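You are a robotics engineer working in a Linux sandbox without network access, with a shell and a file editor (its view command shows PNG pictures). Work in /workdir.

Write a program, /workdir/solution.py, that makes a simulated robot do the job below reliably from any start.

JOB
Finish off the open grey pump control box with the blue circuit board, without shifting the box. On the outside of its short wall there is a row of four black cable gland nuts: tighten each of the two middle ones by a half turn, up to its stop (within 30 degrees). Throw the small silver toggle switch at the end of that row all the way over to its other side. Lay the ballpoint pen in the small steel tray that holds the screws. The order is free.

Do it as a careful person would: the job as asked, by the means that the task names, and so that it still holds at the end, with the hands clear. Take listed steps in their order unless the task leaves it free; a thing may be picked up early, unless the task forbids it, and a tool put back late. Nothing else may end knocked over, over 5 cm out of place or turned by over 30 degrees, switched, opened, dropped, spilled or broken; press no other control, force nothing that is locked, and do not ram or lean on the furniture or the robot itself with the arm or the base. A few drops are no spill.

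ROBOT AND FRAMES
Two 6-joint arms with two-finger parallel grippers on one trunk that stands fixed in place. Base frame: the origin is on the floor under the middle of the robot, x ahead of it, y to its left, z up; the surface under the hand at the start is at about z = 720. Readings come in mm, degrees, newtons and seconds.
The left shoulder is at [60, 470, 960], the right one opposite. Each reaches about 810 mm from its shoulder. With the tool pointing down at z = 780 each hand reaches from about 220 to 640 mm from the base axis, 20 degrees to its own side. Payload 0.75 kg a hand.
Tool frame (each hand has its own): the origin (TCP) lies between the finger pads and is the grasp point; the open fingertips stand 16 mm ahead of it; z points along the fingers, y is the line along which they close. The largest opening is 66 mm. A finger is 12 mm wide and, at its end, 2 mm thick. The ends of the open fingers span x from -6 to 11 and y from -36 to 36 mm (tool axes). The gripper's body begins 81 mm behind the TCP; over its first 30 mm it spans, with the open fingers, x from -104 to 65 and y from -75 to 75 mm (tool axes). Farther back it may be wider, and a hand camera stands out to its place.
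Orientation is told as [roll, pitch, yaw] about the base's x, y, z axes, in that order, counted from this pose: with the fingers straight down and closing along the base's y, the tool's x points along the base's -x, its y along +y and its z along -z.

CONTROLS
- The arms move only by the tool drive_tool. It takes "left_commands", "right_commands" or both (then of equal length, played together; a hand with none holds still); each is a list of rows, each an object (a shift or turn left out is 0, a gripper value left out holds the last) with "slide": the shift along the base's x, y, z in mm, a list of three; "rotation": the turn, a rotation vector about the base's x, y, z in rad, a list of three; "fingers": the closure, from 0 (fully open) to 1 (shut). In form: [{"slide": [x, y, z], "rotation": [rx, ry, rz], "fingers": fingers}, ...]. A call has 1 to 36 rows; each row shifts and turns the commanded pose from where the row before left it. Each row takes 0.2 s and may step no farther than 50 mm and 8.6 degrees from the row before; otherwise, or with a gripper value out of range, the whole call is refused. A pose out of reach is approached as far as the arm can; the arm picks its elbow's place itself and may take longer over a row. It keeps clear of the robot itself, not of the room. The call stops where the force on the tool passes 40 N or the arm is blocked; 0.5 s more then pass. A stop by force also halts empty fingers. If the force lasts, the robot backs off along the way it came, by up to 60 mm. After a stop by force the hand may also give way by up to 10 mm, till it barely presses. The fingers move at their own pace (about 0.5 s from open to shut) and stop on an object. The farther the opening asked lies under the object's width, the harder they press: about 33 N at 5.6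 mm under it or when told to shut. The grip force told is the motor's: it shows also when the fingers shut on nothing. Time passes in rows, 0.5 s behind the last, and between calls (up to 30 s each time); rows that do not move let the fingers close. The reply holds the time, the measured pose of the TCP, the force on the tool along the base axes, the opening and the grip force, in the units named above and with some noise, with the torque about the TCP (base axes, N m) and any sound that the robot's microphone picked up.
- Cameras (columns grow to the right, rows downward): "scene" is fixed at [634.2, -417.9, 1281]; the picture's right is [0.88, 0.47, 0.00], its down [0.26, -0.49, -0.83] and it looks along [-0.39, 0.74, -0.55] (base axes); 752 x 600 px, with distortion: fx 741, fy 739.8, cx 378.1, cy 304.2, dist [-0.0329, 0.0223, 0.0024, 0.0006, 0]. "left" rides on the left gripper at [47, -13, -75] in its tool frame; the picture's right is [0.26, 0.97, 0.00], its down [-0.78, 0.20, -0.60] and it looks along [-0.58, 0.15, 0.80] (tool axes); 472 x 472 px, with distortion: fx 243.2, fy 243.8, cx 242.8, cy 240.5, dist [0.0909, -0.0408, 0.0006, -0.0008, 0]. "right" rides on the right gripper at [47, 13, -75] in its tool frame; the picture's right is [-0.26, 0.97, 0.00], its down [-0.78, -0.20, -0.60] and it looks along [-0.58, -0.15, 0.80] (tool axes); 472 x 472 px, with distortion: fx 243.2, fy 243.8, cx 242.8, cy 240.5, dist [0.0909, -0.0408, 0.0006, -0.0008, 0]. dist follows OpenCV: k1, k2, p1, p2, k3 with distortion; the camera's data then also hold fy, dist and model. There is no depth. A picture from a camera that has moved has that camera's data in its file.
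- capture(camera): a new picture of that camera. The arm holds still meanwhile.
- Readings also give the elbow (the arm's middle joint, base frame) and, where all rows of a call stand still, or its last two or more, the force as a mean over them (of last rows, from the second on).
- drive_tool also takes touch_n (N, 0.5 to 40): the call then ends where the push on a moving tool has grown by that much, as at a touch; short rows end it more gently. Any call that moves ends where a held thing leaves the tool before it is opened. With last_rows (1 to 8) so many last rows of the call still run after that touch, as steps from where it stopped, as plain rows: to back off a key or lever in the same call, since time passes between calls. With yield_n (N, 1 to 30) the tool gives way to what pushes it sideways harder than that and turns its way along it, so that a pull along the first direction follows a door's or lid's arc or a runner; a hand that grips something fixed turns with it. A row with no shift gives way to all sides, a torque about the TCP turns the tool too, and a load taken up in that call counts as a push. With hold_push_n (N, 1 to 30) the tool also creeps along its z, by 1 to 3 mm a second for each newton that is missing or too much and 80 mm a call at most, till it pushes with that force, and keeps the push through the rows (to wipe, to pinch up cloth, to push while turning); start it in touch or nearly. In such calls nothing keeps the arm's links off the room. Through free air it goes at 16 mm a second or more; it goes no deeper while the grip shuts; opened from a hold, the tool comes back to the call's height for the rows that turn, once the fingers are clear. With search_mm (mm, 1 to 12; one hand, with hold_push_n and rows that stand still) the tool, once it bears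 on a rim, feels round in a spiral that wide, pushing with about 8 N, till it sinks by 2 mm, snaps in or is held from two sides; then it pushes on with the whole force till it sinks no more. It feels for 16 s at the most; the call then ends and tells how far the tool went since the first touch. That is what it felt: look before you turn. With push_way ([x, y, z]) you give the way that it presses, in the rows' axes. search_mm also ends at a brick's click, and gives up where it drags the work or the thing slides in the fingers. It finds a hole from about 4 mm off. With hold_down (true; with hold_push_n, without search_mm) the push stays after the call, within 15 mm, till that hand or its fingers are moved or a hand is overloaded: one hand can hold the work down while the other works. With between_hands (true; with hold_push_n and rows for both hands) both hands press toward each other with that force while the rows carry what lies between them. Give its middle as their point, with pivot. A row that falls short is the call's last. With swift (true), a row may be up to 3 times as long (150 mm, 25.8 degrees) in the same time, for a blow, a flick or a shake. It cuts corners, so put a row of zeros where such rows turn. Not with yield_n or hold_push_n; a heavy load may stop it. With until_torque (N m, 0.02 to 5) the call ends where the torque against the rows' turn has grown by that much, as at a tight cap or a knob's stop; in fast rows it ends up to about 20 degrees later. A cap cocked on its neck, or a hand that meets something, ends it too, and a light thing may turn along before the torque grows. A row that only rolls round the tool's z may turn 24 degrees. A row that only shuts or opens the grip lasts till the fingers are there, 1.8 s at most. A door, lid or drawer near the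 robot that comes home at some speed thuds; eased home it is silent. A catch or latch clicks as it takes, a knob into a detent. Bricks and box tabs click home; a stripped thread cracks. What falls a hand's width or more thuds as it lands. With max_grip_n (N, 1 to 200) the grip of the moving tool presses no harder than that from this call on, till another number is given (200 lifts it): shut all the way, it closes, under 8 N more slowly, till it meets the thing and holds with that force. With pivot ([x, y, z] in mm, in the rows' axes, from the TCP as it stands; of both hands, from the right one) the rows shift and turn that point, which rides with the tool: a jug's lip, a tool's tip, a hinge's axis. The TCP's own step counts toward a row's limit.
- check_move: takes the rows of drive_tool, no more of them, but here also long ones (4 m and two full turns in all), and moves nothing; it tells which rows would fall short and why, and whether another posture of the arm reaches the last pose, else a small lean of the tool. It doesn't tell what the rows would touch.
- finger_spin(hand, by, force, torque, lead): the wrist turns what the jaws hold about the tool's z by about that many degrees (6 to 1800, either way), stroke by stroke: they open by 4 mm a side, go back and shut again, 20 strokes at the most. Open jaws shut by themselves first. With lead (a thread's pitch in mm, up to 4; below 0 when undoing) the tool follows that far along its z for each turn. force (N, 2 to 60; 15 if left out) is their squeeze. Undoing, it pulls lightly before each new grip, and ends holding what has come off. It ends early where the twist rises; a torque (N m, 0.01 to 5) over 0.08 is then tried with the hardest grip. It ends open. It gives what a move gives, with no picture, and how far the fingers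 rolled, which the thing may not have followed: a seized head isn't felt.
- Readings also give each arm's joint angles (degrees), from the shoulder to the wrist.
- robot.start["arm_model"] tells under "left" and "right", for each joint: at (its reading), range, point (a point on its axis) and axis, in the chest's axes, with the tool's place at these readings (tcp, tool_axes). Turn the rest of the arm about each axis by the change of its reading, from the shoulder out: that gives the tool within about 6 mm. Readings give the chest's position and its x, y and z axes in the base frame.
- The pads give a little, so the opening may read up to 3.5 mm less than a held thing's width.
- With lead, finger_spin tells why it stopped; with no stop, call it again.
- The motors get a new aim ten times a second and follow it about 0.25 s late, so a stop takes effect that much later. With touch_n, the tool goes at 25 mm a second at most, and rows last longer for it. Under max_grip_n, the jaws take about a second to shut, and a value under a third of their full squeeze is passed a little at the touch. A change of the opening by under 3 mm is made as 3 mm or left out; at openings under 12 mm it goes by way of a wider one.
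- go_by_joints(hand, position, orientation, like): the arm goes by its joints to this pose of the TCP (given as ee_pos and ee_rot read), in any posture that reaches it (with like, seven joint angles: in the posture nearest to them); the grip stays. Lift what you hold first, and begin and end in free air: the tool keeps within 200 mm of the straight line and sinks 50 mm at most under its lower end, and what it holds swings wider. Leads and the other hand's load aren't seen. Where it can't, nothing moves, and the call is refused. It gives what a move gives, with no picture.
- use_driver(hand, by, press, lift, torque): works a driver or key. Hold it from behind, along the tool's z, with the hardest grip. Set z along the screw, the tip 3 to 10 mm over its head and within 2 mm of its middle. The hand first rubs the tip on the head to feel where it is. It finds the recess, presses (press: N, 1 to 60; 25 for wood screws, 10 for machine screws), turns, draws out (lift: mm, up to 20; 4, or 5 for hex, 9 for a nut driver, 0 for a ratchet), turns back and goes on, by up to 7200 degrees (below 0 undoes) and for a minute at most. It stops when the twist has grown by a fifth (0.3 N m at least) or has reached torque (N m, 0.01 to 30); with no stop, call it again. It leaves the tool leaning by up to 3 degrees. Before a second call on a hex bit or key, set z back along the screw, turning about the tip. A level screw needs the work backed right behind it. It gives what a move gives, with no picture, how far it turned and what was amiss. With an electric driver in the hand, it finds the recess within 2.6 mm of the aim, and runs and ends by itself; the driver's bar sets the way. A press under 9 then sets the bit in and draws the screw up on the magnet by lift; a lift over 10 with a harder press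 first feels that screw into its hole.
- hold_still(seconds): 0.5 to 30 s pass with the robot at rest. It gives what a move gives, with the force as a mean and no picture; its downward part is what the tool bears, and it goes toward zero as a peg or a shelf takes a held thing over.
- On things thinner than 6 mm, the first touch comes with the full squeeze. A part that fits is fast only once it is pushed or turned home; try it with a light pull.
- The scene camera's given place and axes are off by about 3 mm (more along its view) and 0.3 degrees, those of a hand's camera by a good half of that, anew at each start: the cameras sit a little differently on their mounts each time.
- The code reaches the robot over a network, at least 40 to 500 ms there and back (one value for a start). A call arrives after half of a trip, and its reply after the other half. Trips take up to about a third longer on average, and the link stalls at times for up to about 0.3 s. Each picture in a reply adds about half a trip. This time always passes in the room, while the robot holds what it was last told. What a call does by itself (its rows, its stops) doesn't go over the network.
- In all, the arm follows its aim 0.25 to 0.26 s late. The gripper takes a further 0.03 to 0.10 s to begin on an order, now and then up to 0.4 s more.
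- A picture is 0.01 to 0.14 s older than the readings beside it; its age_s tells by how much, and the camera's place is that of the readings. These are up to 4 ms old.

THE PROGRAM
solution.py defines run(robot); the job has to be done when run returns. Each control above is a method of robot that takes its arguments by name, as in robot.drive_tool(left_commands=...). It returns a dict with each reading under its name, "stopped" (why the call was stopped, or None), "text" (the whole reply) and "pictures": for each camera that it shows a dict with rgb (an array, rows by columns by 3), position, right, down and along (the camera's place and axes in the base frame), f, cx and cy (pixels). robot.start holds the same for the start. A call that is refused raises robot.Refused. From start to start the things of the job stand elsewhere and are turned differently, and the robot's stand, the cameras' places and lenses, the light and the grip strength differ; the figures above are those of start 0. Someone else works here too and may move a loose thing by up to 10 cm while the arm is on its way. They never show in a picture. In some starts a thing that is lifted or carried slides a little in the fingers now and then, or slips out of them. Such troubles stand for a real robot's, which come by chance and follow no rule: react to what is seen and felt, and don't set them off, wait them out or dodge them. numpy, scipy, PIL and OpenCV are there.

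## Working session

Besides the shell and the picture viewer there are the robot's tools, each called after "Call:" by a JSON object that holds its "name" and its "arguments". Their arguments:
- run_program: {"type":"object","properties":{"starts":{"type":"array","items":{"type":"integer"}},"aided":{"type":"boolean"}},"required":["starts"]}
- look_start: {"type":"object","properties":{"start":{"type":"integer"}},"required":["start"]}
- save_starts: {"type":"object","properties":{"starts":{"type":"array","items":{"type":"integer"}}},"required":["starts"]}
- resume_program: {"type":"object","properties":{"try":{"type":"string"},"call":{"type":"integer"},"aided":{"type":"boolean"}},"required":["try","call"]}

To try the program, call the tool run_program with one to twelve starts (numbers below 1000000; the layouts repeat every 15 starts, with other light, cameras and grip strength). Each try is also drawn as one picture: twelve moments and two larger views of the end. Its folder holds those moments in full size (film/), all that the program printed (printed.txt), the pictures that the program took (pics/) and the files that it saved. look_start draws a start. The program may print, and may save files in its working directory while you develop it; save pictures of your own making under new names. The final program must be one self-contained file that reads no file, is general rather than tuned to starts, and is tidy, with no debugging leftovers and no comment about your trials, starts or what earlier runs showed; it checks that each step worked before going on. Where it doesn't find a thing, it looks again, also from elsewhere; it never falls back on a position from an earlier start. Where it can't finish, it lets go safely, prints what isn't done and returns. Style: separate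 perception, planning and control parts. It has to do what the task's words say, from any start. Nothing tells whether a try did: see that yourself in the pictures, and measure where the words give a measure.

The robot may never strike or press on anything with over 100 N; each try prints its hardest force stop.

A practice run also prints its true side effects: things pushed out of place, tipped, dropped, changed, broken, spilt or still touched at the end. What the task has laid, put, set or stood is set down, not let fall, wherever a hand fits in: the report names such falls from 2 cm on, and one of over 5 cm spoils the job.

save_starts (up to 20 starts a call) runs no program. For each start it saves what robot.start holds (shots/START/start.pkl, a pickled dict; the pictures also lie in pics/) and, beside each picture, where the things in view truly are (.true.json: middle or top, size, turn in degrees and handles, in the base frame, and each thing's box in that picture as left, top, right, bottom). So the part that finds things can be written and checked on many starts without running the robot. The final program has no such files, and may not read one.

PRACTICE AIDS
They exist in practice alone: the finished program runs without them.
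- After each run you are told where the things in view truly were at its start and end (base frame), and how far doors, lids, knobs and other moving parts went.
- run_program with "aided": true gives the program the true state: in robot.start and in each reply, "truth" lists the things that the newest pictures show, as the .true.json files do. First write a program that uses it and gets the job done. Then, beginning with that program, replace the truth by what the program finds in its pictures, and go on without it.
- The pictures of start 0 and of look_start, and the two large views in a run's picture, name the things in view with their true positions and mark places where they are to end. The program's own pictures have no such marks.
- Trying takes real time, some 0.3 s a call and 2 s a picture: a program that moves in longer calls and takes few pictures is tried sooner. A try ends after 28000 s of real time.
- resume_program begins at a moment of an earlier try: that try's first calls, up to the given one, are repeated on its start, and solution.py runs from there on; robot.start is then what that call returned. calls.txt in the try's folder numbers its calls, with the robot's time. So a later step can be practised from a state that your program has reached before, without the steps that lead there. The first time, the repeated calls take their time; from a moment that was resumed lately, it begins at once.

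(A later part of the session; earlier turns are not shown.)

```bash
cd /workdir; ls; ls runs | tail -30; wc -l src/*.py; cat src/j_job.py
```

```text
all.pkl
build.sh
dev
gw.pkl
lib.py
pics
runs
shots
solution.py
src
src_bak1
src_bak2
start0
t1.py
t10.py
t11.py
t12.py
t13.py
t14.py
t15.py
t16.py
t17.py
t18.py
t19.py
t2.py
t20.py
t21.py
t3.py
t4.py
t5.py
t6.py
t7.py
t8.py
t9.py
tr.py
v
027_start193
027_start208
028_start211
028_start212
028_start213
028_start214
028_start215
028_start216
028_start217
028_start218
028_start219
028_start220
028_start221
028_start222
029_start216
029_start218
029_start66
029_start68
030_start216
030_start222
030_start223
030_start224
030_start225
030_start229
030_start231
030_start233
030_start235
030_start237
030_start238
030_start246
  218 src/a_geometry.py
  210 src/b_edges.py
  147 src/c_models.py
  185 src/d_things.py
  151 src/e_estimate.py
  203 src/f_planning.py
  108 src/g_penplan.py
  266 src/h_control.py
  345 src/j_job.py
 1833 total


# ======================================================================================
# The job
# ======================================================================================

HALF_TURN = 180.0
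OVERTURN = 20.0      # by which the fingers slip on round a nut that has met its stop
NUT_SQUEEZE = 3.0    # newtons: enough to turn a nut, too little to drag the box
NUT_PRESS = 3.5      # of the aim towards the wall, as the nut's dome wedges the fingers outwards
PEN_SQUEEZE = 25.0
ATTEMPTS = 6


def best_hand(plan):
    """The hand for which plan(hand) gives the best result."""
    merits = {hand: result.merit for hand in HANDS if (result := plan(hand))}
    if not merits:
        raise StepFailed("neither hand reaches it")
    return max(merits, key=merits.get)


def required(plan):
    if plan is None:
        raise StepFailed("the hand does not reach it")
    return plan


def view_wall(rig, arm, point, distance, dip, aside=0):
    """Look at a point of the gland wall, and from other places if the first does not do."""
    for farther, steeper in ((0, 0), (40, 12), (15, -8)):
        arm.travel(rig.planner.wall_view(arm.hand, point, distance + farther, dip + steeper, aside), FULL_OPENING)
        if view := rig.look(arm.hand, "box", needed=False):
            return view
    raise StepFailed("the gland wall is not seen")


def close_in(rig, arm, tool, standoff, opening=None):
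    """Come up to a standoff from a pose in the box's frame, with a look from farther out first."""
    for factor in (2.5, 1):
        station = rig.estimate.pose("box") @ shift(factor * standoff) @ tool
        if factor == 1 or rig.planner.freedom(arm.hand, station) > JOINT_RESERVE:
            arm.travel(station, opening)
            rig.look(arm.hand, "box")


class NutTurner:
    """Tightens one gland nut stroke by stroke, keeping count of the turn that is still to go."""

    def __init__(self, rig, gland):
        self.rig, self.gland, self.task = rig, gland, f"tighten the {gland.name}"
        self.middle = np.array([-gland.hex_end, gland.y, 0.0])
        self.arm = self.plan = None
        self.to_go = HALF_TURN

    def attempt(self):
        self.rig.find("box", self._approach)
        self.plan = required(self.rig.planner.strokes(self.arm.hand, self.gland))
        if self.to_go > 0:
            self._work()
        self.to_go = self._seen_shortfall()
        if self.to_go:
            raise StepFailed(f"it seems to be {self.to_go:.0f} degrees from its stop")

    def _approach(self):
        self.arm = self.rig.take(best_hand(lambda hand: self.rig.planner.strokes(hand, self.gland)))
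        for distance in (140, 70):
            view_wall(self.rig, self.arm, self.middle, distance, 55)

    def _seen_shortfall(self):
        """How far the flats stand from where the stop would leave them; 0 if no view objects."""
        angles = (nut_angle(*view_wall(self.rig, self.arm, self.middle, *view), self.gland)
                  for view in ((55, 55, 0), (85, 55, 0), (55, 62, -25), (55, 62, 25)))
        clear = itertools.islice((angle for angle in angles if angle is not None), 2)
        shortfalls = [(self.gland.stop_angle - angle) % 60 for angle in clear]
        return max(shortfalls) if shortfalls and all(15 < rest < 45 for rest in shortfalls) else 0

    def _grip_pose(self, angle, offset=(0, 0, 0)):
        return self.rig.estimate.pose("box") @ shift(offset) @ nut_grip(self.gland, self.plan.attitude, angle)

    def _next_stroke(self):
        """The flat to take, and the angles at which the fingers take it and leave it."""
        first, last = self.plan.first, self.plan.last
        earliest = min(first - 10, last - 75)
        flat = earliest + (self.gland.stop_angle - self.to_go - earliest) % 60
        start = max(flat, first)
        return flat, start, np.clip(flat + self.to_go + OVERTURN, start + 8, last)

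    def _holds(self):
        return -2 < self.arm.opening() - self.gland.flats < 6

    def _stroke(self):
        """Roll back, grip, roll on and let go; the angle at which the fingers end."""
        arm = self.arm
        flat, start, end = self._next_stroke()
        arm.roll_towards(self._grip_pose(start))
        self.rig.look(arm.hand, "box", needed=False)
        if arm.settle(self._grip_pose(start)):
            arm.grip(0, NUT_SQUEEZE)
        if self._holds():
            inwards = self.rig.estimate.pose("box")[:3, 0]
            arm.roll_towards(self._grip_pose(end), free=False, press=NUT_PRESS * inwards)
        reached = grip_angle(inverse(self.rig.estimate.pose("box")) @ arm.tool())
        if self._holds():
            self.to_go -= reached - flat
        arm.grip(nut_opening(self.gland))
        self.rig.estimate.loosen("box", [0.7, 0.7, 0, 0.2])
        self.rig.look(arm.hand, "box", needed=False)
        return reached

    def _work(self):
        """Go in, make the strokes that take the nut to its stop, and come out again."""
        arm, angle = self.arm, self._next_stroke()[1]
        standoff = -26 * self.plan.attitude[:3, 2] * [1, 1, 0.4]
        close_in(self.rig, arm, nut_grip(self.gland, self.plan.attitude, angle), standoff, nut_opening(self.gland))
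        arm.settle(self._grip_pose(angle, standoff), 1.5)
        try:
            arm.move(self._grip_pose(angle), pace=4)
            for _ in range(12):
                angle = self._stroke()
                if self.to_go < -OVERTURN / 2:
                    return
                arm.settle(self._grip_pose(angle), 1.8)
            raise StepFailed("the fingers keep slipping off it")
        finally:
            arm.move(self._grip_pose(angle, standoff), nut_opening(self.gland), pace=4)


class ToggleThrower:
    """Pushes the toggle's lever through its middle detent to the stop on the other side."""

    task = "throw the toggle switch"

    def __init__(self, rig):
        self.rig = rig
        self.origin = None

    def attempt(self):
        rig = self.rig
        arm = rig.find("box", self._approach)
        if self.origin is None:
            self.origin = UP if self._seen_position(arm) > 0 else DOWN
        self._push(arm, required(rig.planner.toggle_push(arm.hand, self.origin)))
        if self._seen_position(arm) * self.origin > -0.75:
            raise StepFailed("its lever is not seen at the other side")

    def _approach(self):
        arm = self.rig.take(best_hand(lambda hand: self.rig.planner.toggle_push(hand, self.origin or UP)))
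        view_wall(self.rig, arm, GLAND_ROW + 30 * Y_AXIS, 120, 50)
        return arm

    def _seen_position(self, arm):
        point = TOGGLE_PIVOT - [8, 8, 0]
        evidence = sum(lever_evidence(*view_wall(self.rig, arm, point, *view))
                       for view in ((50, 30, 25), (45, 36, 38), (60, 28, 45)))
        return LEVER_POSITIONS[evidence.argmax()]

    def _push(self, arm, push):
        """The arm is soft, so the aim runs on well past the stop while the tips are kept on line."""
        def placed(tool, offset=(0, 0, 0)):
            return self.rig.estimate.pose("box") @ shift(offset) @ tool

        standoff, lead = -25 * push.start[:3, 2] * [1, 1, 0.4], np.zeros(3)
        arm.grip(0, NUT_SQUEEZE)
        close_in(self.rig, arm, push.start, standoff)
        try:
            arm.move(placed(push.start), pace=4)
            self.rig.look(arm.hand, "box", needed=False)
            arm.settle(placed(push.start), 1.2)
            for tool in poses_between(push.start, shift(-12 * self.origin * Z_AXIS) @ push.end, TOGGLE_PIVOT, 11):
                arm.move(placed(tool, lead), pace=2, free=False)
                miss = apply(tool, TIPS) - apply(inverse(self.rig.estimate.pose("box")), arm.tips())
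                lead = np.clip(lead + 0.6 * miss, -3, 3) * [1, 1, 0]
        finally:
            arm.move(placed(push.start), pace=4)
            arm.move(placed(push.start, standoff), pace=4)


class PenMover:
    """Takes the pen from the bench and lays it in the tray."""

    task = "lay the pen in the tray"
    VIEW_DISTANCES = (130, 175, 95)

    def __init__(self, rig):
        self.rig, self.estimate = rig, rig.estimate
        self.arm = None
        self.touched = False

    def attempt(self):
        rig = self.rig
        if self._seen_in_tray():
            return
        rig.find("pen", self._confirm_pen)
        if self.touched and well_inside(inverse(self.estimate.pose("tray")) @ self.estimate.pose("pen")):
            return
        self.arm = rig.take(best_hand(lambda hand: PenPlanner(rig.planner, hand).errand()))
        planner = PenPlanner(rig.planner, self.arm.hand)
        errand = required(planner.errand())
        if well_inside(errand.release):
            self._view("tray", errand.release @ errand.grip)
        self._view("pen", errand.grip)
        errand = required(planner.errand())
        try:
            self._pick(errand)
            self._carry(errand)
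            if well_inside(errand.release):
                self._look_out(planner.lookouts(errand))
                self._lay(errand)
            else:
                self._set_down(self.estimate.pose("tray") @ errand.release @ errand.grip)
        finally:
            if self._holds():
                self._put_back(errand)
        if not self._seen_in_tray():
            raise StepFailed("it is not seen in the tray")

    def _sights(self, thing, tool=None):
        """Looks at a thing from above, or with the hand turned like a tool pose in its frame."""
        pose = self.estimate.pose(thing)
        like = None if tool is None else pose @ tool
        for distance in self.VIEW_DISTANCES:
            if view := self.rig.planner.bench_view(self.arm.hand, pose[:3, 3], distance, like):
                self.arm.travel(view.tool, FULL_OPENING)
                if thing == "pen":
                    self.estimate.orient_pen(self.rig.capture(self.arm.hand))
                if sight := self.rig.look(self.arm.hand, thing, needed=False):
                    yield sight

    def _view(self, thing, tool=None):
        for sight in self._sights(thing, tool):
            return sight
        raise StepFailed(f"the {thing} is not seen where it should be")

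    def _take_arm_over(self, thing):
        point, distance = self.estimate.pose(thing)[:3, 3], self.VIEW_DISTANCES[0]
        self.arm = self.rig.take(best_hand(lambda hand: self.rig.planner.bench_view(hand, point, distance)))

    def _confirm_tray(self):
        self._take_arm_over("tray")
        return self._view("tray")

    def _confirm_pen(self):
        """The slim pen tells an arm's height poorly, so each arm looks at the tray before it."""
        last_arm = self.arm
        self._take_arm_over("pen")
        if self.arm is not last_arm:
            next(self._sights("tray"), None)
        if not any(has_pen_colours(*sight) for sight in self._sights("pen")):
            raise StepFailed("the pen is not seen where it should be")

    def _seen_in_tray(self):
        """Find the tray and the way round its screws lie; whether the pen has arrived in it."""
        sight = self.rig.find("tray", self._confirm_tray)
        if heads_side(*sight) < 0:
            self.estimate.turn_round("tray")
        return self.touched and any(pen_in_tray(*sight) for sight in self._sights("tray"))

    def _holds(self):
        return PEN_RADIUS < self.arm.opening() < 3 * PEN_RADIUS and self.arm.reading("grasp_force") > 4

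    def _check_hold(self):
        if not self._holds():
            raise StepFailed("it is not between the fingers")

    def _pick(self, errand):
        arm = self.arm

        def backed_off(distance):
            return self.estimate.pose("pen") @ errand.grip @ shift(-distance * Z_AXIS)

        arm.travel(backed_off(PEN_STANDOFF), PEN_OPENING)
        self.rig.look(arm.hand, "pen")
        arm.move(backed_off(20), pace=4)
        self.rig.look(arm.hand, "pen", needed=False)
        arm.settle(backed_off(20), 1.5)
        self.touched = True
        self.estimate.loosen("pen", [8, 8, 0, 6])
        for opening in (2 * PEN_RADIUS + 4, 0):   # leaning fingers reach deeper once they are nearly shut
            arm.move(shift(-0.5 * Z_AXIS) @ backed_off(0), pace=3, free=False)
            arm.relax()
            arm.grip(opening, PEN_SQUEEZE)
        arm.move(shift(CARRY_LIFT * Z_AXIS) @ backed_off(0), pace=5)
        self._check_hold()

    def _carry(self, errand):
        arrived = self.arm.trace(errand.way)
        self._check_hold()
        if not arrived:
            raise StepFailed("the arm was stopped on its way")

    def _look_out(self, lookouts):
        """Make sure that the tray is still there."""
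        for tool in lookouts:
            self.arm.move(tool)
            self._check_hold()
            if self.rig.look(self.arm.hand, "tray", needed=False):
                return
        self.rig.look("scene", "tray")

    def _lay(self, errand):
        arm, grip = self.arm, errand.grip

        def above(height):
            return shift(height * Z_AXIS) @ self.estimate.pose("tray") @ errand.release @ grip

        for _ in range(2):
            grip = seen_grip(self.rig.capture(arm.hand), self.estimate.mounts[arm.hand], grip)
            arm.move(above(19), pace=4)
            self._check_hold()
            self.rig.look(arm.hand, "tray", needed=False)
        if not arm.settle(above(19), 1.5):
            raise StepFailed("the hand does not come to rest over the tray")
        self._check_hold()
        self._set_down(above(0))

    def _set_down(self, tool):
        self.arm.move(tool, pace=3, free=False)
        self.arm.relax()
        self.arm.grip(PEN_RELEASE)
        self.arm.move(shift(10 * Z_AXIS) @ tool @ shift(-35 * Z_AXIS), pace=4)

    def _put_back(self, errand):
        """Return the pen to where it lay, so that the hand is free again."""
        nearest = np.argmin([np.linalg.norm((tool - self.arm.tool())[:3, 3]) for tool in errand.way])
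        self.arm.move(errand.way[nearest])
        self.arm.trace(errand.way[nearest::-1])
        self._set_down(self.estimate.pose("pen") @ errand.grip)


def run(robot):
    rig = Rig(robot)
    steps = [NutTurner(rig, GLANDS[1]), NutTurner(rig, GLANDS[2]), ToggleThrower(rig), PenMover(rig)]
    tasks = [(step.task, step.attempt) for step in steps]
    tasks += [(f"take the {hand} hand clear", functools.partial(rig.park, hand)) for hand in HANDS]
    for task, attempt in tasks:
        for _ in range(ATTEMPTS):
            try:
                attempt()
                break
            except (StepFailed, robot.Refused, ValueError, cv2.error) as failure:
                reason = failure
                rig.recover()
        else:
            print(f"Not done: {task}: {reason}.")
```

```bash
cd /workdir; cat src/f_planning.py src/h_control.py
```

```text
# ======================================================================================
# Planning
# ======================================================================================

CLUTTER_HEIGHT = 16.0   # of the flat things on the bench, which the hand's body must pass over
JOINT_RESERVE, PLATE_RESERVE = 2.0, 14.0
SIDE_ROLL = {"left": 90, "right": -90}   # fingers one above the other, camera on the arm's own side
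# Where the left hand looks over the bench from: x, y, heading and dip; the right hand mirrors it.
SURVEY = ((200, 140, 0, 90), (360, 140, 0, 88), (380, 140, 0, 66), (240, 260, 0, 90), (200, 60, -25, 90))

Strokes = namedtuple("Strokes", "merit gland attitude first last")
Push = namedtuple("Push", "merit start end")
View = namedtuple("View", "merit tool")


def attitude(heading, dip, roll):
    """A tool that points along heading and dips by dip; with roll 0 its camera is underneath."""
    return turn(Z_AXIS * heading) @ turn(Y_AXIS * (90 + dip)) @ turn(Z_AXIS * roll)


@functools.lru_cache(maxsize=None)
def hand_points(opening):
    """Points on the fingers and on the hand's body, in the tool frame."""
    corners = np.array([finger_section(side, opening, back)[[0, 1, 3, 2]]
                        for side in (-1, 1) for back in (*range(0, 30, 2), 35, 45, 55)])
    fingers = np.linspace(corners, np.roll(corners, 1, axis=1), 4, endpoint=False).reshape(-1, 3)
    body = [point for block in HAND_BLOCKS
            for point in itertools.product(*(np.linspace(*span, 3) for span in block))]
    return fingers, np.array(body)


def _outside(excess):
    return (np.linalg.norm(np.maximum(excess, 0), axis=-1) + np.minimum(excess.max(-1), 0)).min()


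def gap_to_block(points, block):
    low, high = np.transpose(block)
    return _outside(np.maximum(low - points, points - high))


def gap_to_rod(points, pose, discs):
    """Distance to discs (from, to, radius) on a pose's z axis."""
    local = apply(inverse(pose), points)
    along, radial = local[:, 2:], np.hypot(local[:, :1], local[:, 1:2])
    start, end, radius = np.transpose(discs)
    return _outside(np.stack([np.maximum(start - along, along - end), radial - radius], axis=-1))


def gap_to_lever(points, position):
    return gap_to_rod(points, toggle_lever(position), [(0, TOGGLE_LENGTH - 1, TOGGLE_RADIUS)])


def nut_grip(gland, upright, angle):
    """The tool, in the box's frame, on the flat that faces angle (clockwise from the top).

    Only the roll differs from the upright attitude, so the hand drives the nut like a
    universal joint while the rest of the arm stands still.
    """
    pointing = upright[:3, 2]
    across = unit(np.cross(turn(X_AXIS * angle)[:3, 2], pointing))
    across *= np.sign(across @ upright[:3, 0])
    out = HEX_START + 1.6 + (gland.flats / 2 + 0.7) * np.hypot(*pointing[1:])
    pose = shift([-out, gland.y, 0])
    pose[:3, :3] = np.column_stack([across, np.cross(pointing, across), pointing])
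    return pose @ shift(-TIPS)


def grip_angle(tool):
    """The angle of the flat that a tool, given in the box's frame, would lie on."""
    return np.degrees(np.arctan(tool[2, 0] / tool[1, 0]))


def nut_opening(gland):
    return 1.3 * gland.flats + 9


class Planner:
    """Chooses poses and routes that an arm reaches and that keep the hand off the things."""

    def __init__(self, estimate):
        self.estimate = estimate

    def freedom(self, hand, tool):
        """Degrees left to the arm's limits; none where the robot would hold it off its own plate."""
        kinematics, joints = self.estimate.kinematics[hand], self.estimate.joints(hand, tool)
        if joints is None or gap_to_block(apply(kinematics.tool(joints), hand_points(0)[1]), PLATFORM) < PLATE_RESERVE:
            return -np.inf
        return kinematics.freedom(joints)

    def gap(self, points, touched=None):
        """The least distance of points from the robot's plate and from the box with its fittings."""
        gaps = [gap_to_block(points, PLATFORM)]
        if "box" in self.estimate.found:
            points = apply(inverse(self.estimate.pose("box")), points)
            gaps.append(gap_to_block(points, ((0, RIM_X[1]), RIM_Y, (-GLAND_HEIGHT, RIM_Z))))
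            gaps.append(gap_to_rod(points, toggle_lever(0), [(TOGGLE_PIVOT[0], 0, TOGGLE_BUSH_RADIUS)]))
            gaps += [gap_to_rod(points, shift(Y_AXIS * gland.y) @ turn(Y_AXIS * -90), gland_slices(gland))
                     for gland in GLANDS if gland != touched]
            if touched != "toggle":
                gaps += [gap_to_lever(points, position) for position in (UP, DOWN)]
        return min(gaps)

    def clearance(self, tool, opening, touched=None):
        """The hand's least distance from everything but the thing it is meant to touch."""
        fingers, body = (apply(tool, points) for points in hand_points(round(opening)))
        return min(self.gap(np.vstack([fingers, body]), touched),
                   body[:, 2].min() - BENCH_Z - CLUTTER_HEIGHT,
                   np.inf if touched == "bench" else fingers[:, 2].min() - BENCH_Z)

    def route(self, hand, start, tool, opening):
        """Postures between which the arm can swing safely, the last of them at the tool pose."""
        estimate = self.estimate
        here = estimate.tool(hand, start)
        room = min(40, *(0.8 * self.clearance(end, opening) - 1 for end in (here, tool)))
        for lifts in ((0, 0), (0, 50), (50, 0), (50, 50), (0, 110), (110, 0), (110, 110), (180, 180)):
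            stations = [shift(Z_AXIS * lift) @ end for lift, end in zip(lifts, (here, tool)) if lift]
            if any(self.freedom(hand, station) < JOINT_RESERVE / 2 for station in stations + [tool]):
                continue
            postures = [estimate.joints(hand, station) for station in stations + [tool]]
            if all(self.clearance(estimate.tool(hand, joints), opening) >= room
                   for a, b in zip([start] + postures, postures) for joints in np.linspace(a, b, 25)):
                return postures
        raise StepFailed(f"the {hand} arm has no clear way")

    def wall_view(self, hand, point, distance, dip, aside):
        """A tool pose that points at a point of the gland wall, about so far from the arm's side."""
        box, views, wanted = self.estimate.pose("box"), [], -aside * np.sign(SIDE_ROLL[hand])
        for flatter in (0, 6, -6, 12, 18):
            for heading in range(-60, 61, 5):
                aim = box @ shift(point) @ attitude(heading, dip - flatter, SIDE_ROLL[hand])
                tool = aim @ shift(-distance * Z_AXIS)
                freedom = self.freedom(hand, tool)
                if freedom > 2 * JOINT_RESERVE and self.clearance(tool, FULL_OPENING) > 12:
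                    views.append(View(3 * min(freedom, 12) + 0.2 * freedom - abs(heading - wanted), tool))
            if views:
                return max(views, key=lambda view: view.merit).tool
        raise StepFailed(f"the {hand} hand gets no view of the gland wall")

    def bench_view(self, hand, point, distance, like=None):
        """A view of a point on the bench, from above or with the hand turned like a given pose."""
        way, views = point - self.estimate.kinematics[hand].shoulder, []
        if like is None:
            like = attitude(np.degrees(np.arctan2(way[1], way[0])), 90, 0)
        for lean in itertools.product(range(-40, 41, 10), range(-40, 41, 10), [0]):
            tool = shift(point) @ turn(lean) @ shift(-like[:3, 3]) @ like @ shift(-distance * Z_AXIS)
            if self.freedom(hand, tool) > 2 * JOINT_RESERVE and self.clearance(tool, FULL_OPENING) > 15:
                views.append(View(-np.linalg.norm(lean) - 0.01 * np.linalg.norm(way), tool))
        return max(views, key=lambda view: view.merit, default=None)

    def strokes(self, hand, gland):
        """The attitude and range of roll in which the hand can turn a nut; None if there is none."""
        box, best = self.estimate.pose("box"), None

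        def usable(upright, angle):
            tool = box @ nut_grip(gland, upright, angle)
            return (self.freedom(hand, tool) > JOINT_RESERVE
                    and min(self.clearance(tool, opening, gland)
                            for opening in (gland.flats + 2, nut_opening(gland))) > 2.5)

        for heading, dip in itertools.product(sorted(range(-36, 37, 2), key=abs), (28, 31)):
            slant = abs(heading) + 0.7 * (dip - 28)
            upright = attitude(heading, dip, SIDE_ROLL[hand])
            middle = 0.3 * heading
            if (best and best.merit >= 64 + 12 - slant) or not usable(upright, middle):
                continue
            ends = []
            for step in (-2, 2):
                angle = middle
                while abs(angle + step) <= 42 and usable(upright, angle + step):
                    angle += step
                ends.append(angle)
            freedom = min(self.freedom(hand, box @ nut_grip(gland, upright, angle)) for angle in ends)
            merit = min(ends[1] - ends[0], 64) + 2 * min(freedom, 6) - slant
            if ends[1] - ends[0] >= 30 and (best is None or merit > best.merit):
                half = min(33, (ends[1] - ends[0]) / 2)
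                middle = np.clip(heading / 2, ends[0] + half, ends[1] - half)
                best = Strokes(merit, gland, upright, middle - half, middle + half)
        return best

    def toggle_push(self, hand, position):
        """An upright stroke of the shut fingers that throws the lever out of its position."""
        box, best = self.estimate.pose("box"), None
        contact = apply(toggle_lever(position), Z_AXIS * (TOGGLE_LENGTH - 3))
        for heading, dip in itertools.product(sorted(range(-70, 71, 5), key=abs), (28, 36, 44)):
            slant = 0.5 * abs(heading) + 0.7 * (dip - 28)
            if best and best.merit >= 16 - slant:
                continue
            level = shift(contact) @ attitude(heading, dip, SIDE_ROLL[hand]) @ shift(5 * Z_AXIS - TIPS)
            if self.freedom(hand, box @ level) < JOINT_RESERVE:
                continue
            path = [shift(Z_AXIS * position * height) @ level for height in np.arange(22, -22, -0.5)]
            fingers = [apply(tool, hand_points(0)[0]) for tool in path]
            first = next(k for k, points in enumerate(fingers) if gap_to_lever(points, position) < 6)
            last = next(k for k, points in enumerate(fingers) if gap_to_lever(points, -position) < 0)
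            tools = [box @ tool for tool in path[first:last + 8:4]]
            freedom = min(self.freedom(hand, tool) for tool in tools)
            if freedom > JOINT_RESERVE and min(self.clearance(tool, 0, "toggle") for tool in tools) > 2.5:
                merit = 2 * min(freedom, 8) - slant
                if best is None or merit > best.merit:
                    best = Push(merit, path[first], path[last])
        return best


# ======================================================================================
# Control
# ======================================================================================

class Arm:
    """Moves one arm along paths of joint readings, allowing for the joints' sag and friction.

    drive_tool only takes steps from its own commanded pose, which it does not tell; aim is the
    estimate of that pose, refined by where free moves end.
    """

    MAX_ROWS = 36
    FRICTION = np.array([0.14, 1.14, 0.45, 0.16, 0.24, 0.09])   # by which a moving joint trails
    SOFTNESS = np.array([0.0, 0.182, 0.042, 0.35, 0.31, 0.0])   # sag per leverage of the hand's weight

    def __init__(self, rig, hand):
        self.rig, self.hand = rig, hand
        self.kinematics = rig.estimate.kinematics[hand]
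        self.guess_aim()

    def reading(self, name):
        return np.array(self.rig.readings[f"{self.hand}_{name}"], float)

    def opening(self):
        return float(self.reading("gripper_width"))

    def told_tool(self):
        pose = shift(self.reading("ee_pos"))
        pose[:3, :3] = Rotation.from_euler("xyz", self.reading("ee_rot"), degrees=True).as_matrix()
        return pose @ turn(180 * Y_AXIS)

    def joints(self):
        """The joint readings, sharpened by the finer reading of the tool's position."""
        joints = np.delete(self.reading("joint angles"), 2)
        slopes = self.kinematics.jacobian(joints)[:3]
        miss = self.reading("ee_pos") - self.kinematics.tool(joints)[:3, 3]
        return joints + slopes.T @ np.linalg.solve(slopes @ slopes.T + 20 * np.eye(3), miss)

    def tool(self):
        return self.rig.estimate.tool(self.hand, self.joints())

    def tips(self):
        return apply(self.tool(), TIPS)

    def _sag(self, joints):
        return -self.SOFTNESS * self.kinematics.jacobian(joints, -0.7 * self.kinematics.hand * Z_AXIS)[2]

    def _aim_slopes(self, joints):
        """Shift (base axes) and turn (tool axes) of the aim per degree of each joint."""
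        slopes = self.kinematics.jacobian(joints)
        return np.vstack([slopes[:3], self.aim[:3, :3].T @ slopes[3:]])

    def guess_aim(self):
        joints = self.joints()
        self.aim = self.kinematics.tool(joints - 0.7 * self._sag(joints))
        spread = self._aim_slopes(joints) * (0.3 * self.FRICTION + 0.12)
        self.aim_covariance = spread @ spread.T

    def _learn_aim(self, goal, moved):
        """A Kalman step from how far the joints that moved have missed their goal."""
        slopes = np.linalg.inv(self._aim_slopes(goal))[moved]
        jitter = np.diag(np.square([0.65] * 3 + [0.15] * 3))
        self.aim_covariance += 0.06 * jitter
        spread = slopes @ (self.aim_covariance + jitter) @ slopes.T + 0.15 ** 2 * np.eye(len(slopes))
        gain = self.aim_covariance @ slopes.T @ np.linalg.inv(spread)
        step = gain @ np.clip(self.joints() - goal, -2, 2)[moved]
        self.aim = shift(step[:3]) @ self.aim @ turn(step[3:])
        self.aim_covariance -= gain @ slopes @ self.aim_covariance

    def _drive(self, aims, opening, **options):
        """Send poses as rows; whether all of them were played."""
        rows = []
        for aim in aims:
            step = step_between(self.aim, aim, self.aim[:3, 3]).round(6)
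            parts = int(max(np.linalg.norm(step[:3]) / 45, np.linalg.norm(step[3:]) / 8)) + 1
            row = {"slide": (step[:3] / parts).tolist(), "rotation": np.radians(step[3:] / parts).tolist()}
            if opening is not None:
                row["fingers"] = float(np.clip(1 - opening / FULL_OPENING, 0, 1))
            rows += [row] * parts
            self.aim = aim
        for first in range(0, len(rows), self.MAX_ROWS):
            commands = {f"{self.hand}_commands": rows[first:first + self.MAX_ROWS]}
            self.rig.readings = self.rig.robot.drive_tool(**commands, **options)
            if self.rig.readings["stopped"] or "out of reach" in self.rig.readings["text"]:
                self.guess_aim()
                return False
        return True

    def follow(self, path, opening=None, free=True, press=ORIGIN):
        """Pass through joint readings, one a row, and end with no joint pulling on its friction.

        press shifts the aim on the way, so that the soft arm pushes lightly in that direction.
        """
        start, goal = self.joints(), path[-1]
        changes = np.diff(np.vstack([start, path]), axis=0)
        headings = np.sign(changes) * (np.abs(changes).sum(0) > 0.04)
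        leads = [joints + self.FRICTION * heading for joints, heading in zip(path, headings)]
        aims = [joints - self._sag(joints) for joints in leads + leads[-1:] * 3 + [goal]]
        if min(self.kinematics.range_left(aim) for aim in aims) < 0:
            raise StepFailed(f"the {self.hand} arm would meet a joint's limit")
        *way, end = map(self.kinematics.tool, aims)
        arrived = self._drive([shift(press) @ aim for aim in way] + [end], opening)
        moved = headings[-1] * np.sum(changes[-3:], axis=0) > 0.3
        if free and arrived and moved.any():
            self._learn_aim(goal, moved)
        return arrived

    def trace(self, tools, opening=None, free=True):
        """Pass through true poses, one a row."""
        path = [self.rig.estimate.joints(self.hand, tool) for tool in tools]
        if any(joints is None for joints in path):
            raise StepFailed(f"the {self.hand} arm does not reach")
        return self.follow(path, opening, free)

    def relax(self):
        """Stop pressing on whatever the hand touches."""
        self.follow([self.joints()])

    def move(self, tool, opening=None, pace=8.0, free=True):
        """Take the fingertips along a straight line to a true pose, by pace mm a row."""
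        step = step_between(self.tool(), tool, self.tips())
        rows = int(max(np.linalg.norm(step[:3]), 3 * np.linalg.norm(step[3:])) / pace) + 1
        return self.trace(poses_between(self.tool(), tool, self.tips(), rows), opening, free)

    def swing(self, joints, opening=None):
        """Go to a posture with all joints moving evenly."""
        start = self.joints()
        travel = np.linalg.norm((self.kinematics.tool(joints) - self.kinematics.tool(start))[:3, 3])
        rows = int(max(travel / 20, np.abs(joints - start).max() / 5)) + 2
        ease = (1 - np.cos(np.linspace(0, np.pi, rows + 1)[1:])) / 2
        return self.follow(start + ease[:, None] * (joints - start), opening)

    def travel(self, tool, opening=None):
        """Go to a true pose by a route that is clear."""
        for posture in self.rig.planner.route(self.hand, self.joints(), tool, max(self.opening(), opening or 0)):
            if not self.swing(posture, opening):
                raise StepFailed(f"the {self.hand} arm was stopped on its way")

    def roll_towards(self, tool, **options):
        """Turn the hand about the line from wrist to fingertips, which moves no large joint."""
        angle = step_between(self.tool(), tool, self.tips())[3:] @ tool[:3, 2]
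        start = self.kinematics.tool(self.joints())
        axis = unit(start[:3, :3] @ (TIPS + self.kinematics.hand * Z_AXIS))
        angles = np.linspace(0, angle, int(abs(angle) / 5) + 2)[1:]
        return self.follow([self.kinematics.joints(nudged(start, np.r_[0, 0, 0, a * axis], apply(start, TIPS)))
                            for a in angles], **options)

    def settle(self, tool, tolerance=1.0, tries=8):
        """Correct small misses of the fingertips, with as few large joints as will do."""
        weights = np.kron(np.diag([1.0, 0.35]), tool[:3, :3].T) * np.c_[[1, 1, 0.7, 1, 1, 1]]
        for attempt in range(tries + 1):
            miss = weights @ step_between(self.tool(), tool, self.tips())
            if np.linalg.norm(miss) < tolerance or attempt == tries:
                return np.linalg.norm(miss) < 2 * tolerance
            joints = self.joints()
            slopes = weights @ self.kinematics.jacobian(joints, TIPS)
            for used in ([3, 4, 5], [0, 3, 4, 5], [2, 3, 4, 5], [1, 3, 4, 5], [0, 2, 3, 4, 5], range(6)):
                change = np.linalg.lstsq(slopes[:, used], miss, rcond=None)[0]
                if np.linalg.norm(slopes[:, used] @ change - miss) < 0.7 * tolerance:
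                    break
            joints[used] += change
            self.follow([joints])

    def grip(self, opening, force=None):
        options = {} if force is None else {"max_grip_n": force}
        self._drive([self.aim] * 2, opening, **options)
        return self.opening()


class Rig:
    """The robot with its newest readings, its two arms, the shared estimate and the planner."""

    def __init__(self, robot):
        self.robot, self.readings = robot, robot.start
        self.estimate = Estimate({hand: Kinematics(robot.start, hand) for hand in HANDS})
        self.planner = Planner(self.estimate)
        self.arms = {hand: Arm(self, hand) for hand in HANDS}
        for hand in HANDS:
            self.capture(hand)
        scene = self.capture("scene")
        for thing, model in MODELS.items():
            place = model.places(scene, self.estimate.camera(scene))[0]
            if place.score > model.clear_score:
                self.estimate.suppose(thing, place, scene)

    def capture(self, name):
        data = self.robot.capture(camera=name)["pictures"][name]
        if name == "scene":
            return Picture(name, data)
        arm = self.arms[name]
        picture = Picture(name, data, arm.joints(), arm.opening())
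        self.estimate.note_posture(name, picture.joints)
        if name not in self.estimate.mounts:
            self.estimate.mounts[name] = find_mount(picture, arm.told_tool()).camera
        picture.cover_fingers(self.estimate.mounts[name])
        return picture

    def park(self, hand):
        """Raise a hand in front of its own shoulder, out of the other's way."""
        arm = self.arms[hand]
        place = arm.kinematics.shoulder * [1, 0.9, 1] + [240, 0, 90]
        if np.linalg.norm(arm.tool()[:3, 3] - place) > 40:
            arm.travel(shift(place) @ attitude(0, 90, 0))

    def take(self, hand):
        """This hand's arm, with the other one parked."""
        self.park(HANDS[1 - HANDS.index(hand)])
        return self.arms[hand]

    def recover(self):
        """After a failure, trust less in what was learnt of the arms."""
        for hand, arm in self.arms.items():
            arm.guess_aim()
            self.estimate.loosen(hand, 0.5 * np.array(Estimate.ARM_SPREAD))

    def look(self, name, thing, needed=True):
        """Correct the estimate from a camera's picture of a thing.

        Gives the picture and its camera in the thing's frame; None if the thing is not made
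        out and the look is not needed.
        """
        picture = self.capture(name)
        if match := self.estimate.observe(picture, thing):
            return picture, match.camera
        if needed:
            raise StepFailed(f"the {thing} is not seen where it should be")
        return None

    def _overviews(self):
        """Pictures of the bench: the scene camera's, then the hands' from several places."""
        for hand in HANDS:
            self.park(hand)
        yield self.capture("scene")
        for (x, y, heading, dip), (hand, side) in itertools.product(SURVEY, zip(HANDS, (1, -1))):
            tool = shift([x, side * y, BENCH_Z + 290]) @ attitude(side * heading, dip, 0)
            if self.planner.freedom(hand, tool) > JOINT_RESERVE:
                self.take(hand).travel(tool, FULL_OPENING)
                yield self.capture(hand)

    def _guesses(self, thing):
        """Put a thing's estimate at one likely place after another, and leave it at the likeliest."""
        if thing in self.estimate.found:
            yield
        sightings, tried = [], []
        for picture in self._overviews():
            places = MODELS[thing].places(picture, self.estimate.camera(picture))[:2]
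            sightings += [(place, picture) for place in places]
            if places[0].score > MODELS[thing].clear_score:
                yield self.estimate.suppose(thing, places[0], picture)
        sightings.sort(key=lambda sighting: -sighting[0].score)
        for place, picture in sightings:
            if len(tried) < 8 and all(np.hypot(place.x - other.x, place.y - other.y) > 25 for other in tried):
                tried.append(place)
                yield self.estimate.suppose(thing, place, picture)
        self.estimate.suppose(thing, *sightings[0])

    def find(self, thing, confirm):
        """Search for a thing until confirm(), a closer look, succeeds; gives what that gives."""
        for _ in self._guesses(thing):
            try:
                return confirm()
            except StepFailed:
                continue
        raise StepFailed(f"the {thing} is not found within reach")
```

```bash
cd /workdir; cat dev/hook.py dev/shifts.py dev/strokes.py dev/x8.py; python3 dev/shifts.py '030_*'
```

```text
# ---- development log ----
import pickle,sys,time
np.set_printoptions(suppress=True,precision=1,linewidth=220)
_OUT=open('out.txt','w'); _LOG=[]; _T={}; _T0={}
def pr(*a): print(' '.join(' '.join(str(x) for x in a).split()),file=_OUT,flush=True)
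def _truth(r):
    for t in r.get('truth',[]): _T[t['name']]=t; _T0.setdefault(t['name'],t)
def _ts():
    if not _T: return ''
    g=lambda n:_T.get(n,{}).get('now')
    d=[np.array(_T[n]['pivot'])-_T0[n]['pivot'] for n in ('solar gland nut',) if n in _T]
    pen=_T.get('ballpoint pen'); moved=pen and pen['centre']!=_T0['ballpoint pen']['centre']
    return '| %s %s %s %s'%(g('pump gland nut'),g('solar gland nut'),g('mode switch'),d[0].astype(int) if d else '')+(' tray %s'%_T['screw tray']['centre'] if 'screw tray' in _T and _T['screw tray']['centre']!=_T0['screw tray']['centre'] else '')+(' pen %s %s %s'%(np.array(pen['centre']).astype(int),pen['yaw'],pen.get('foot_top_z')) if moved else '')
def _caller():
    f=sys._getframe(2); n=[]
    while f and len(n)<2:
        if f.f_code.co_name not in ('follow','trace','swing','_d','_c'): n.append(f.f_code.co_name)
        f=f.f_back
    return '<'.join(n)
_drive0,_follow0,_cap0,_abs0,_na0=Arm._drive,Arm.follow,Rig.capture,Estimate.absorb,nut_angle
def follow(self,path,*a,**k): self.goal=path[-1]; return _follow0(self,path,*a,**k)
def _d(self,*a,**k):
    r=_drive0(self,*a,**k); R=self.rig.readings; _truth(R); E=self.rig.estimate
    B=np.eye(4) if _PEN or 'box' not in E.found else inverse(E.pose('box')); g=E.tool(self.hand,getattr(self,'goal',self.joints()))
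    snd=[l for l in R['text'].split('\n') if 'sound' in l or 'hear' in l or 'short' in l]
    pr(self.hand[0],_caller(),apply(B,self.tips()),'miss',step_between(B@g,B@self.tool(),apply(B@g,TIPS))[:3],'w',self.opening(),'F',int(np.linalg.norm(self.reading('ft_force'))),_ts(),'' if r else 'stopped %s'%R['stopped'],*snd); return r
def _c(self,name):
    class R:
        def capture(s,camera): r=rb.capture(camera=camera); _truth(r); return r
    rb=self.robot; self.robot=R()
    try: p=_cap0(self,name)
    finally: self.robot=rb
    d=dict(p.__dict__); d['rgb']=p.rgb.astype(np.uint8); del d['grey']; p.number=len(_LOG); E=self.estimate
    _LOG.append(dict(p=d,tag=_caller(),truth=dict(_T),state=E.state.copy(),cov=E.covariance.copy(),found=set(E.found),mounts=dict(E.mounts),fits={})); return p
def _a(self,p,thing,centre,m):
    pr('  look',p.number,p.name,thing,step_between(self.camera(p,thing),m.camera,centre),'sup',round(m.support,2),'strain',round(m.strain,1)); _LOG[p.number]['fits'][thing]=m.camera
    _abs0(self,p,thing,centre,m)
def nut_angle(p,cam,g):
    a=_na0(p,cam,g); pr('  angle',g.y,a); return a
_bm0=best_match
def best_match(p,model,c,e,sp):
    m=_bm0(p,model,c,e,sp); pr('  match',getattr(p,'number',''),model.__name__,round(m.support,2),round(m.strain,1)); return m
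Arm._drive,Arm.follow,Rig.capture,Estimate.absorb=_d,follow,_c,_a
_PEN=[]
_pa0,_su0=PenMover.attempt,Estimate.suppose
def _pa(self): _PEN.append(1); return _pa0(self)
def _su(self,thing,place,p): pr('SUPPOSE',thing,p.name,round(float(place[0]),2),np.array(place[1:])); return _su0(self,thing,place,p)
def _fi(self,*a): pr('FAIL',*a); Exception.__init__(self,*a)
PenMover.attempt,Estimate.suppose,StepFailed.__init__=_pa,_su,_fi
_sg0,_pit0=seen_grip,pen_in_tray
def seen_grip(p,m,g):
    r=_sg0(p,m,g); pr('  slid',step_between(np.eye(4),g@inverse(r),ORIGIN)); return r
def pen_in_tray(p,c):
    r=_pit0(p,c); pr('  in tray',r); return r
_run0=run
def run(robot):
    _truth(robot.start); t=time.process_time()
    try: _run0(robot)
    finally: pr('cpu',round(time.process_time()-t)); pickle.dump((_LOG,{k:v for k,v in robot.start.items() if k!='pictures'}),open('log.pkl','wb'))
import sys,re,glob,collections,numpy as np
np.set_printoptions(suppress=True,precision=2)
for pat in sys.argv[1:]:
    S=collections.defaultdict(list); tot=[]; ds=sorted(glob.glob(f'/workdir/runs/{pat}'))
    for d in ds:
        prev=None
        for l in open(d+'/out.txt'):
            m=re.match(r'. (\S+) \[(.*?)\] miss \[(.*?)\] w (\S+) F \d+ \| (\S+) (\S+) (\S+) \[(.*?)\]',l)
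            if not m: continue
            b=np.array(m[8].split(),float)[:2]
            if prev:
                big=abs(float(m[2].split()[1]))<15; f=31 if big else 24; k=5 if big else 6; key=m[1]
                if '_stroke' in key:
                    key+=' big' if big else ' small'
                    key+=' shut' if float(m[4])-f<7 else ' open'
                    if 'roll' in key and 'shut' in key and float(m[k])>176: key+=' STOP'
                S[key].append(b-pb)
            prev,pb=m,b
        tot.append(round(float(np.linalg.norm(pb))))
    print(pat,tot)
    for k,v in sorted(S.items()):
        v=np.array(v)
        if np.abs(v).sum()>=.15*len(ds): print('  %-45s n%3d  per run: mean %s  abs %.2f'%(k,len(v),v.sum(0)/len(ds),np.linalg.norm(v,axis=1).sum()/len(ds)))
import sys,re,glob
for d in sys.argv[1:]:
    L=open(d+'/out.txt').read().split('\n'); out=[]; prev=None
    for l in L:
        m=re.match(r'. (\S+) \[(.*?)\] miss \[(.*?)\] w (\S+) F \d+ \| (\S+) (\S+) (\S+) \[(.*?)\]',l)
        if l.startswith('angle'): out.append('A'+l.split()[-1])
        if not m: continue
        if m[1].startswith('roll') and prev and prev[1].startswith('grip'):
            k=5 if abs(float(m[2].split()[1]))<15 else 6; f=31 if k==5 else 24
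            out.append('%d>%d(w%.1f>%.1f %s)'%(float(prev[k]),float(m[k]),float(prev[4])-f,float(m[4])-f,','.join('%.0f'%float(x) for x in m[3].split())))
        if prev and prev[8]!=m[8]: out.append('B['+','.join(m[8].split())+']')
        prev=m
    print(d.split('_')[-1],*out,'T',prev[7], 'minsup',min(float(x) for x in re.findall(r'sup (\S+)','\n'.join(L))))


def run(robot):
    rig = Rig(robot)
    step = NutTurner(rig, GLANDS[2])
    for _ in range(3):
        try:
            step.attempt(); break
        except StepFailed:
            rig.recover()
030_* [3, 11, 8, 17, 5, 5, 0, 1, 6, 10, 8, 4]
  grip<_stroke big open                         n 41  per run: mean [-0.17 -0.17]  abs 0.27
  grip<_stroke big shut                         n 40  per run: mean [0. 0.]  abs 0.17
  grip<_stroke small open                       n 48  per run: mean [-0.25 -0.42]  abs 0.52
  grip<_stroke small shut                       n 48  per run: mean [ 0.17 -0.08]  abs 0.42
  roll_towards<_stroke big shut                 n 28  per run: mean [0.67 0.25]  abs 1.44
  roll_towards<_stroke big shut STOP            n 12  per run: mean [0.42 0.25]  abs 0.55
  roll_towards<_stroke small shut               n 36  per run: mean [2.25 1.42]  abs 3.37
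  roll_towards<_stroke small shut STOP          n 12  per run: mean [0.67 1.33]  abs 1.63
```

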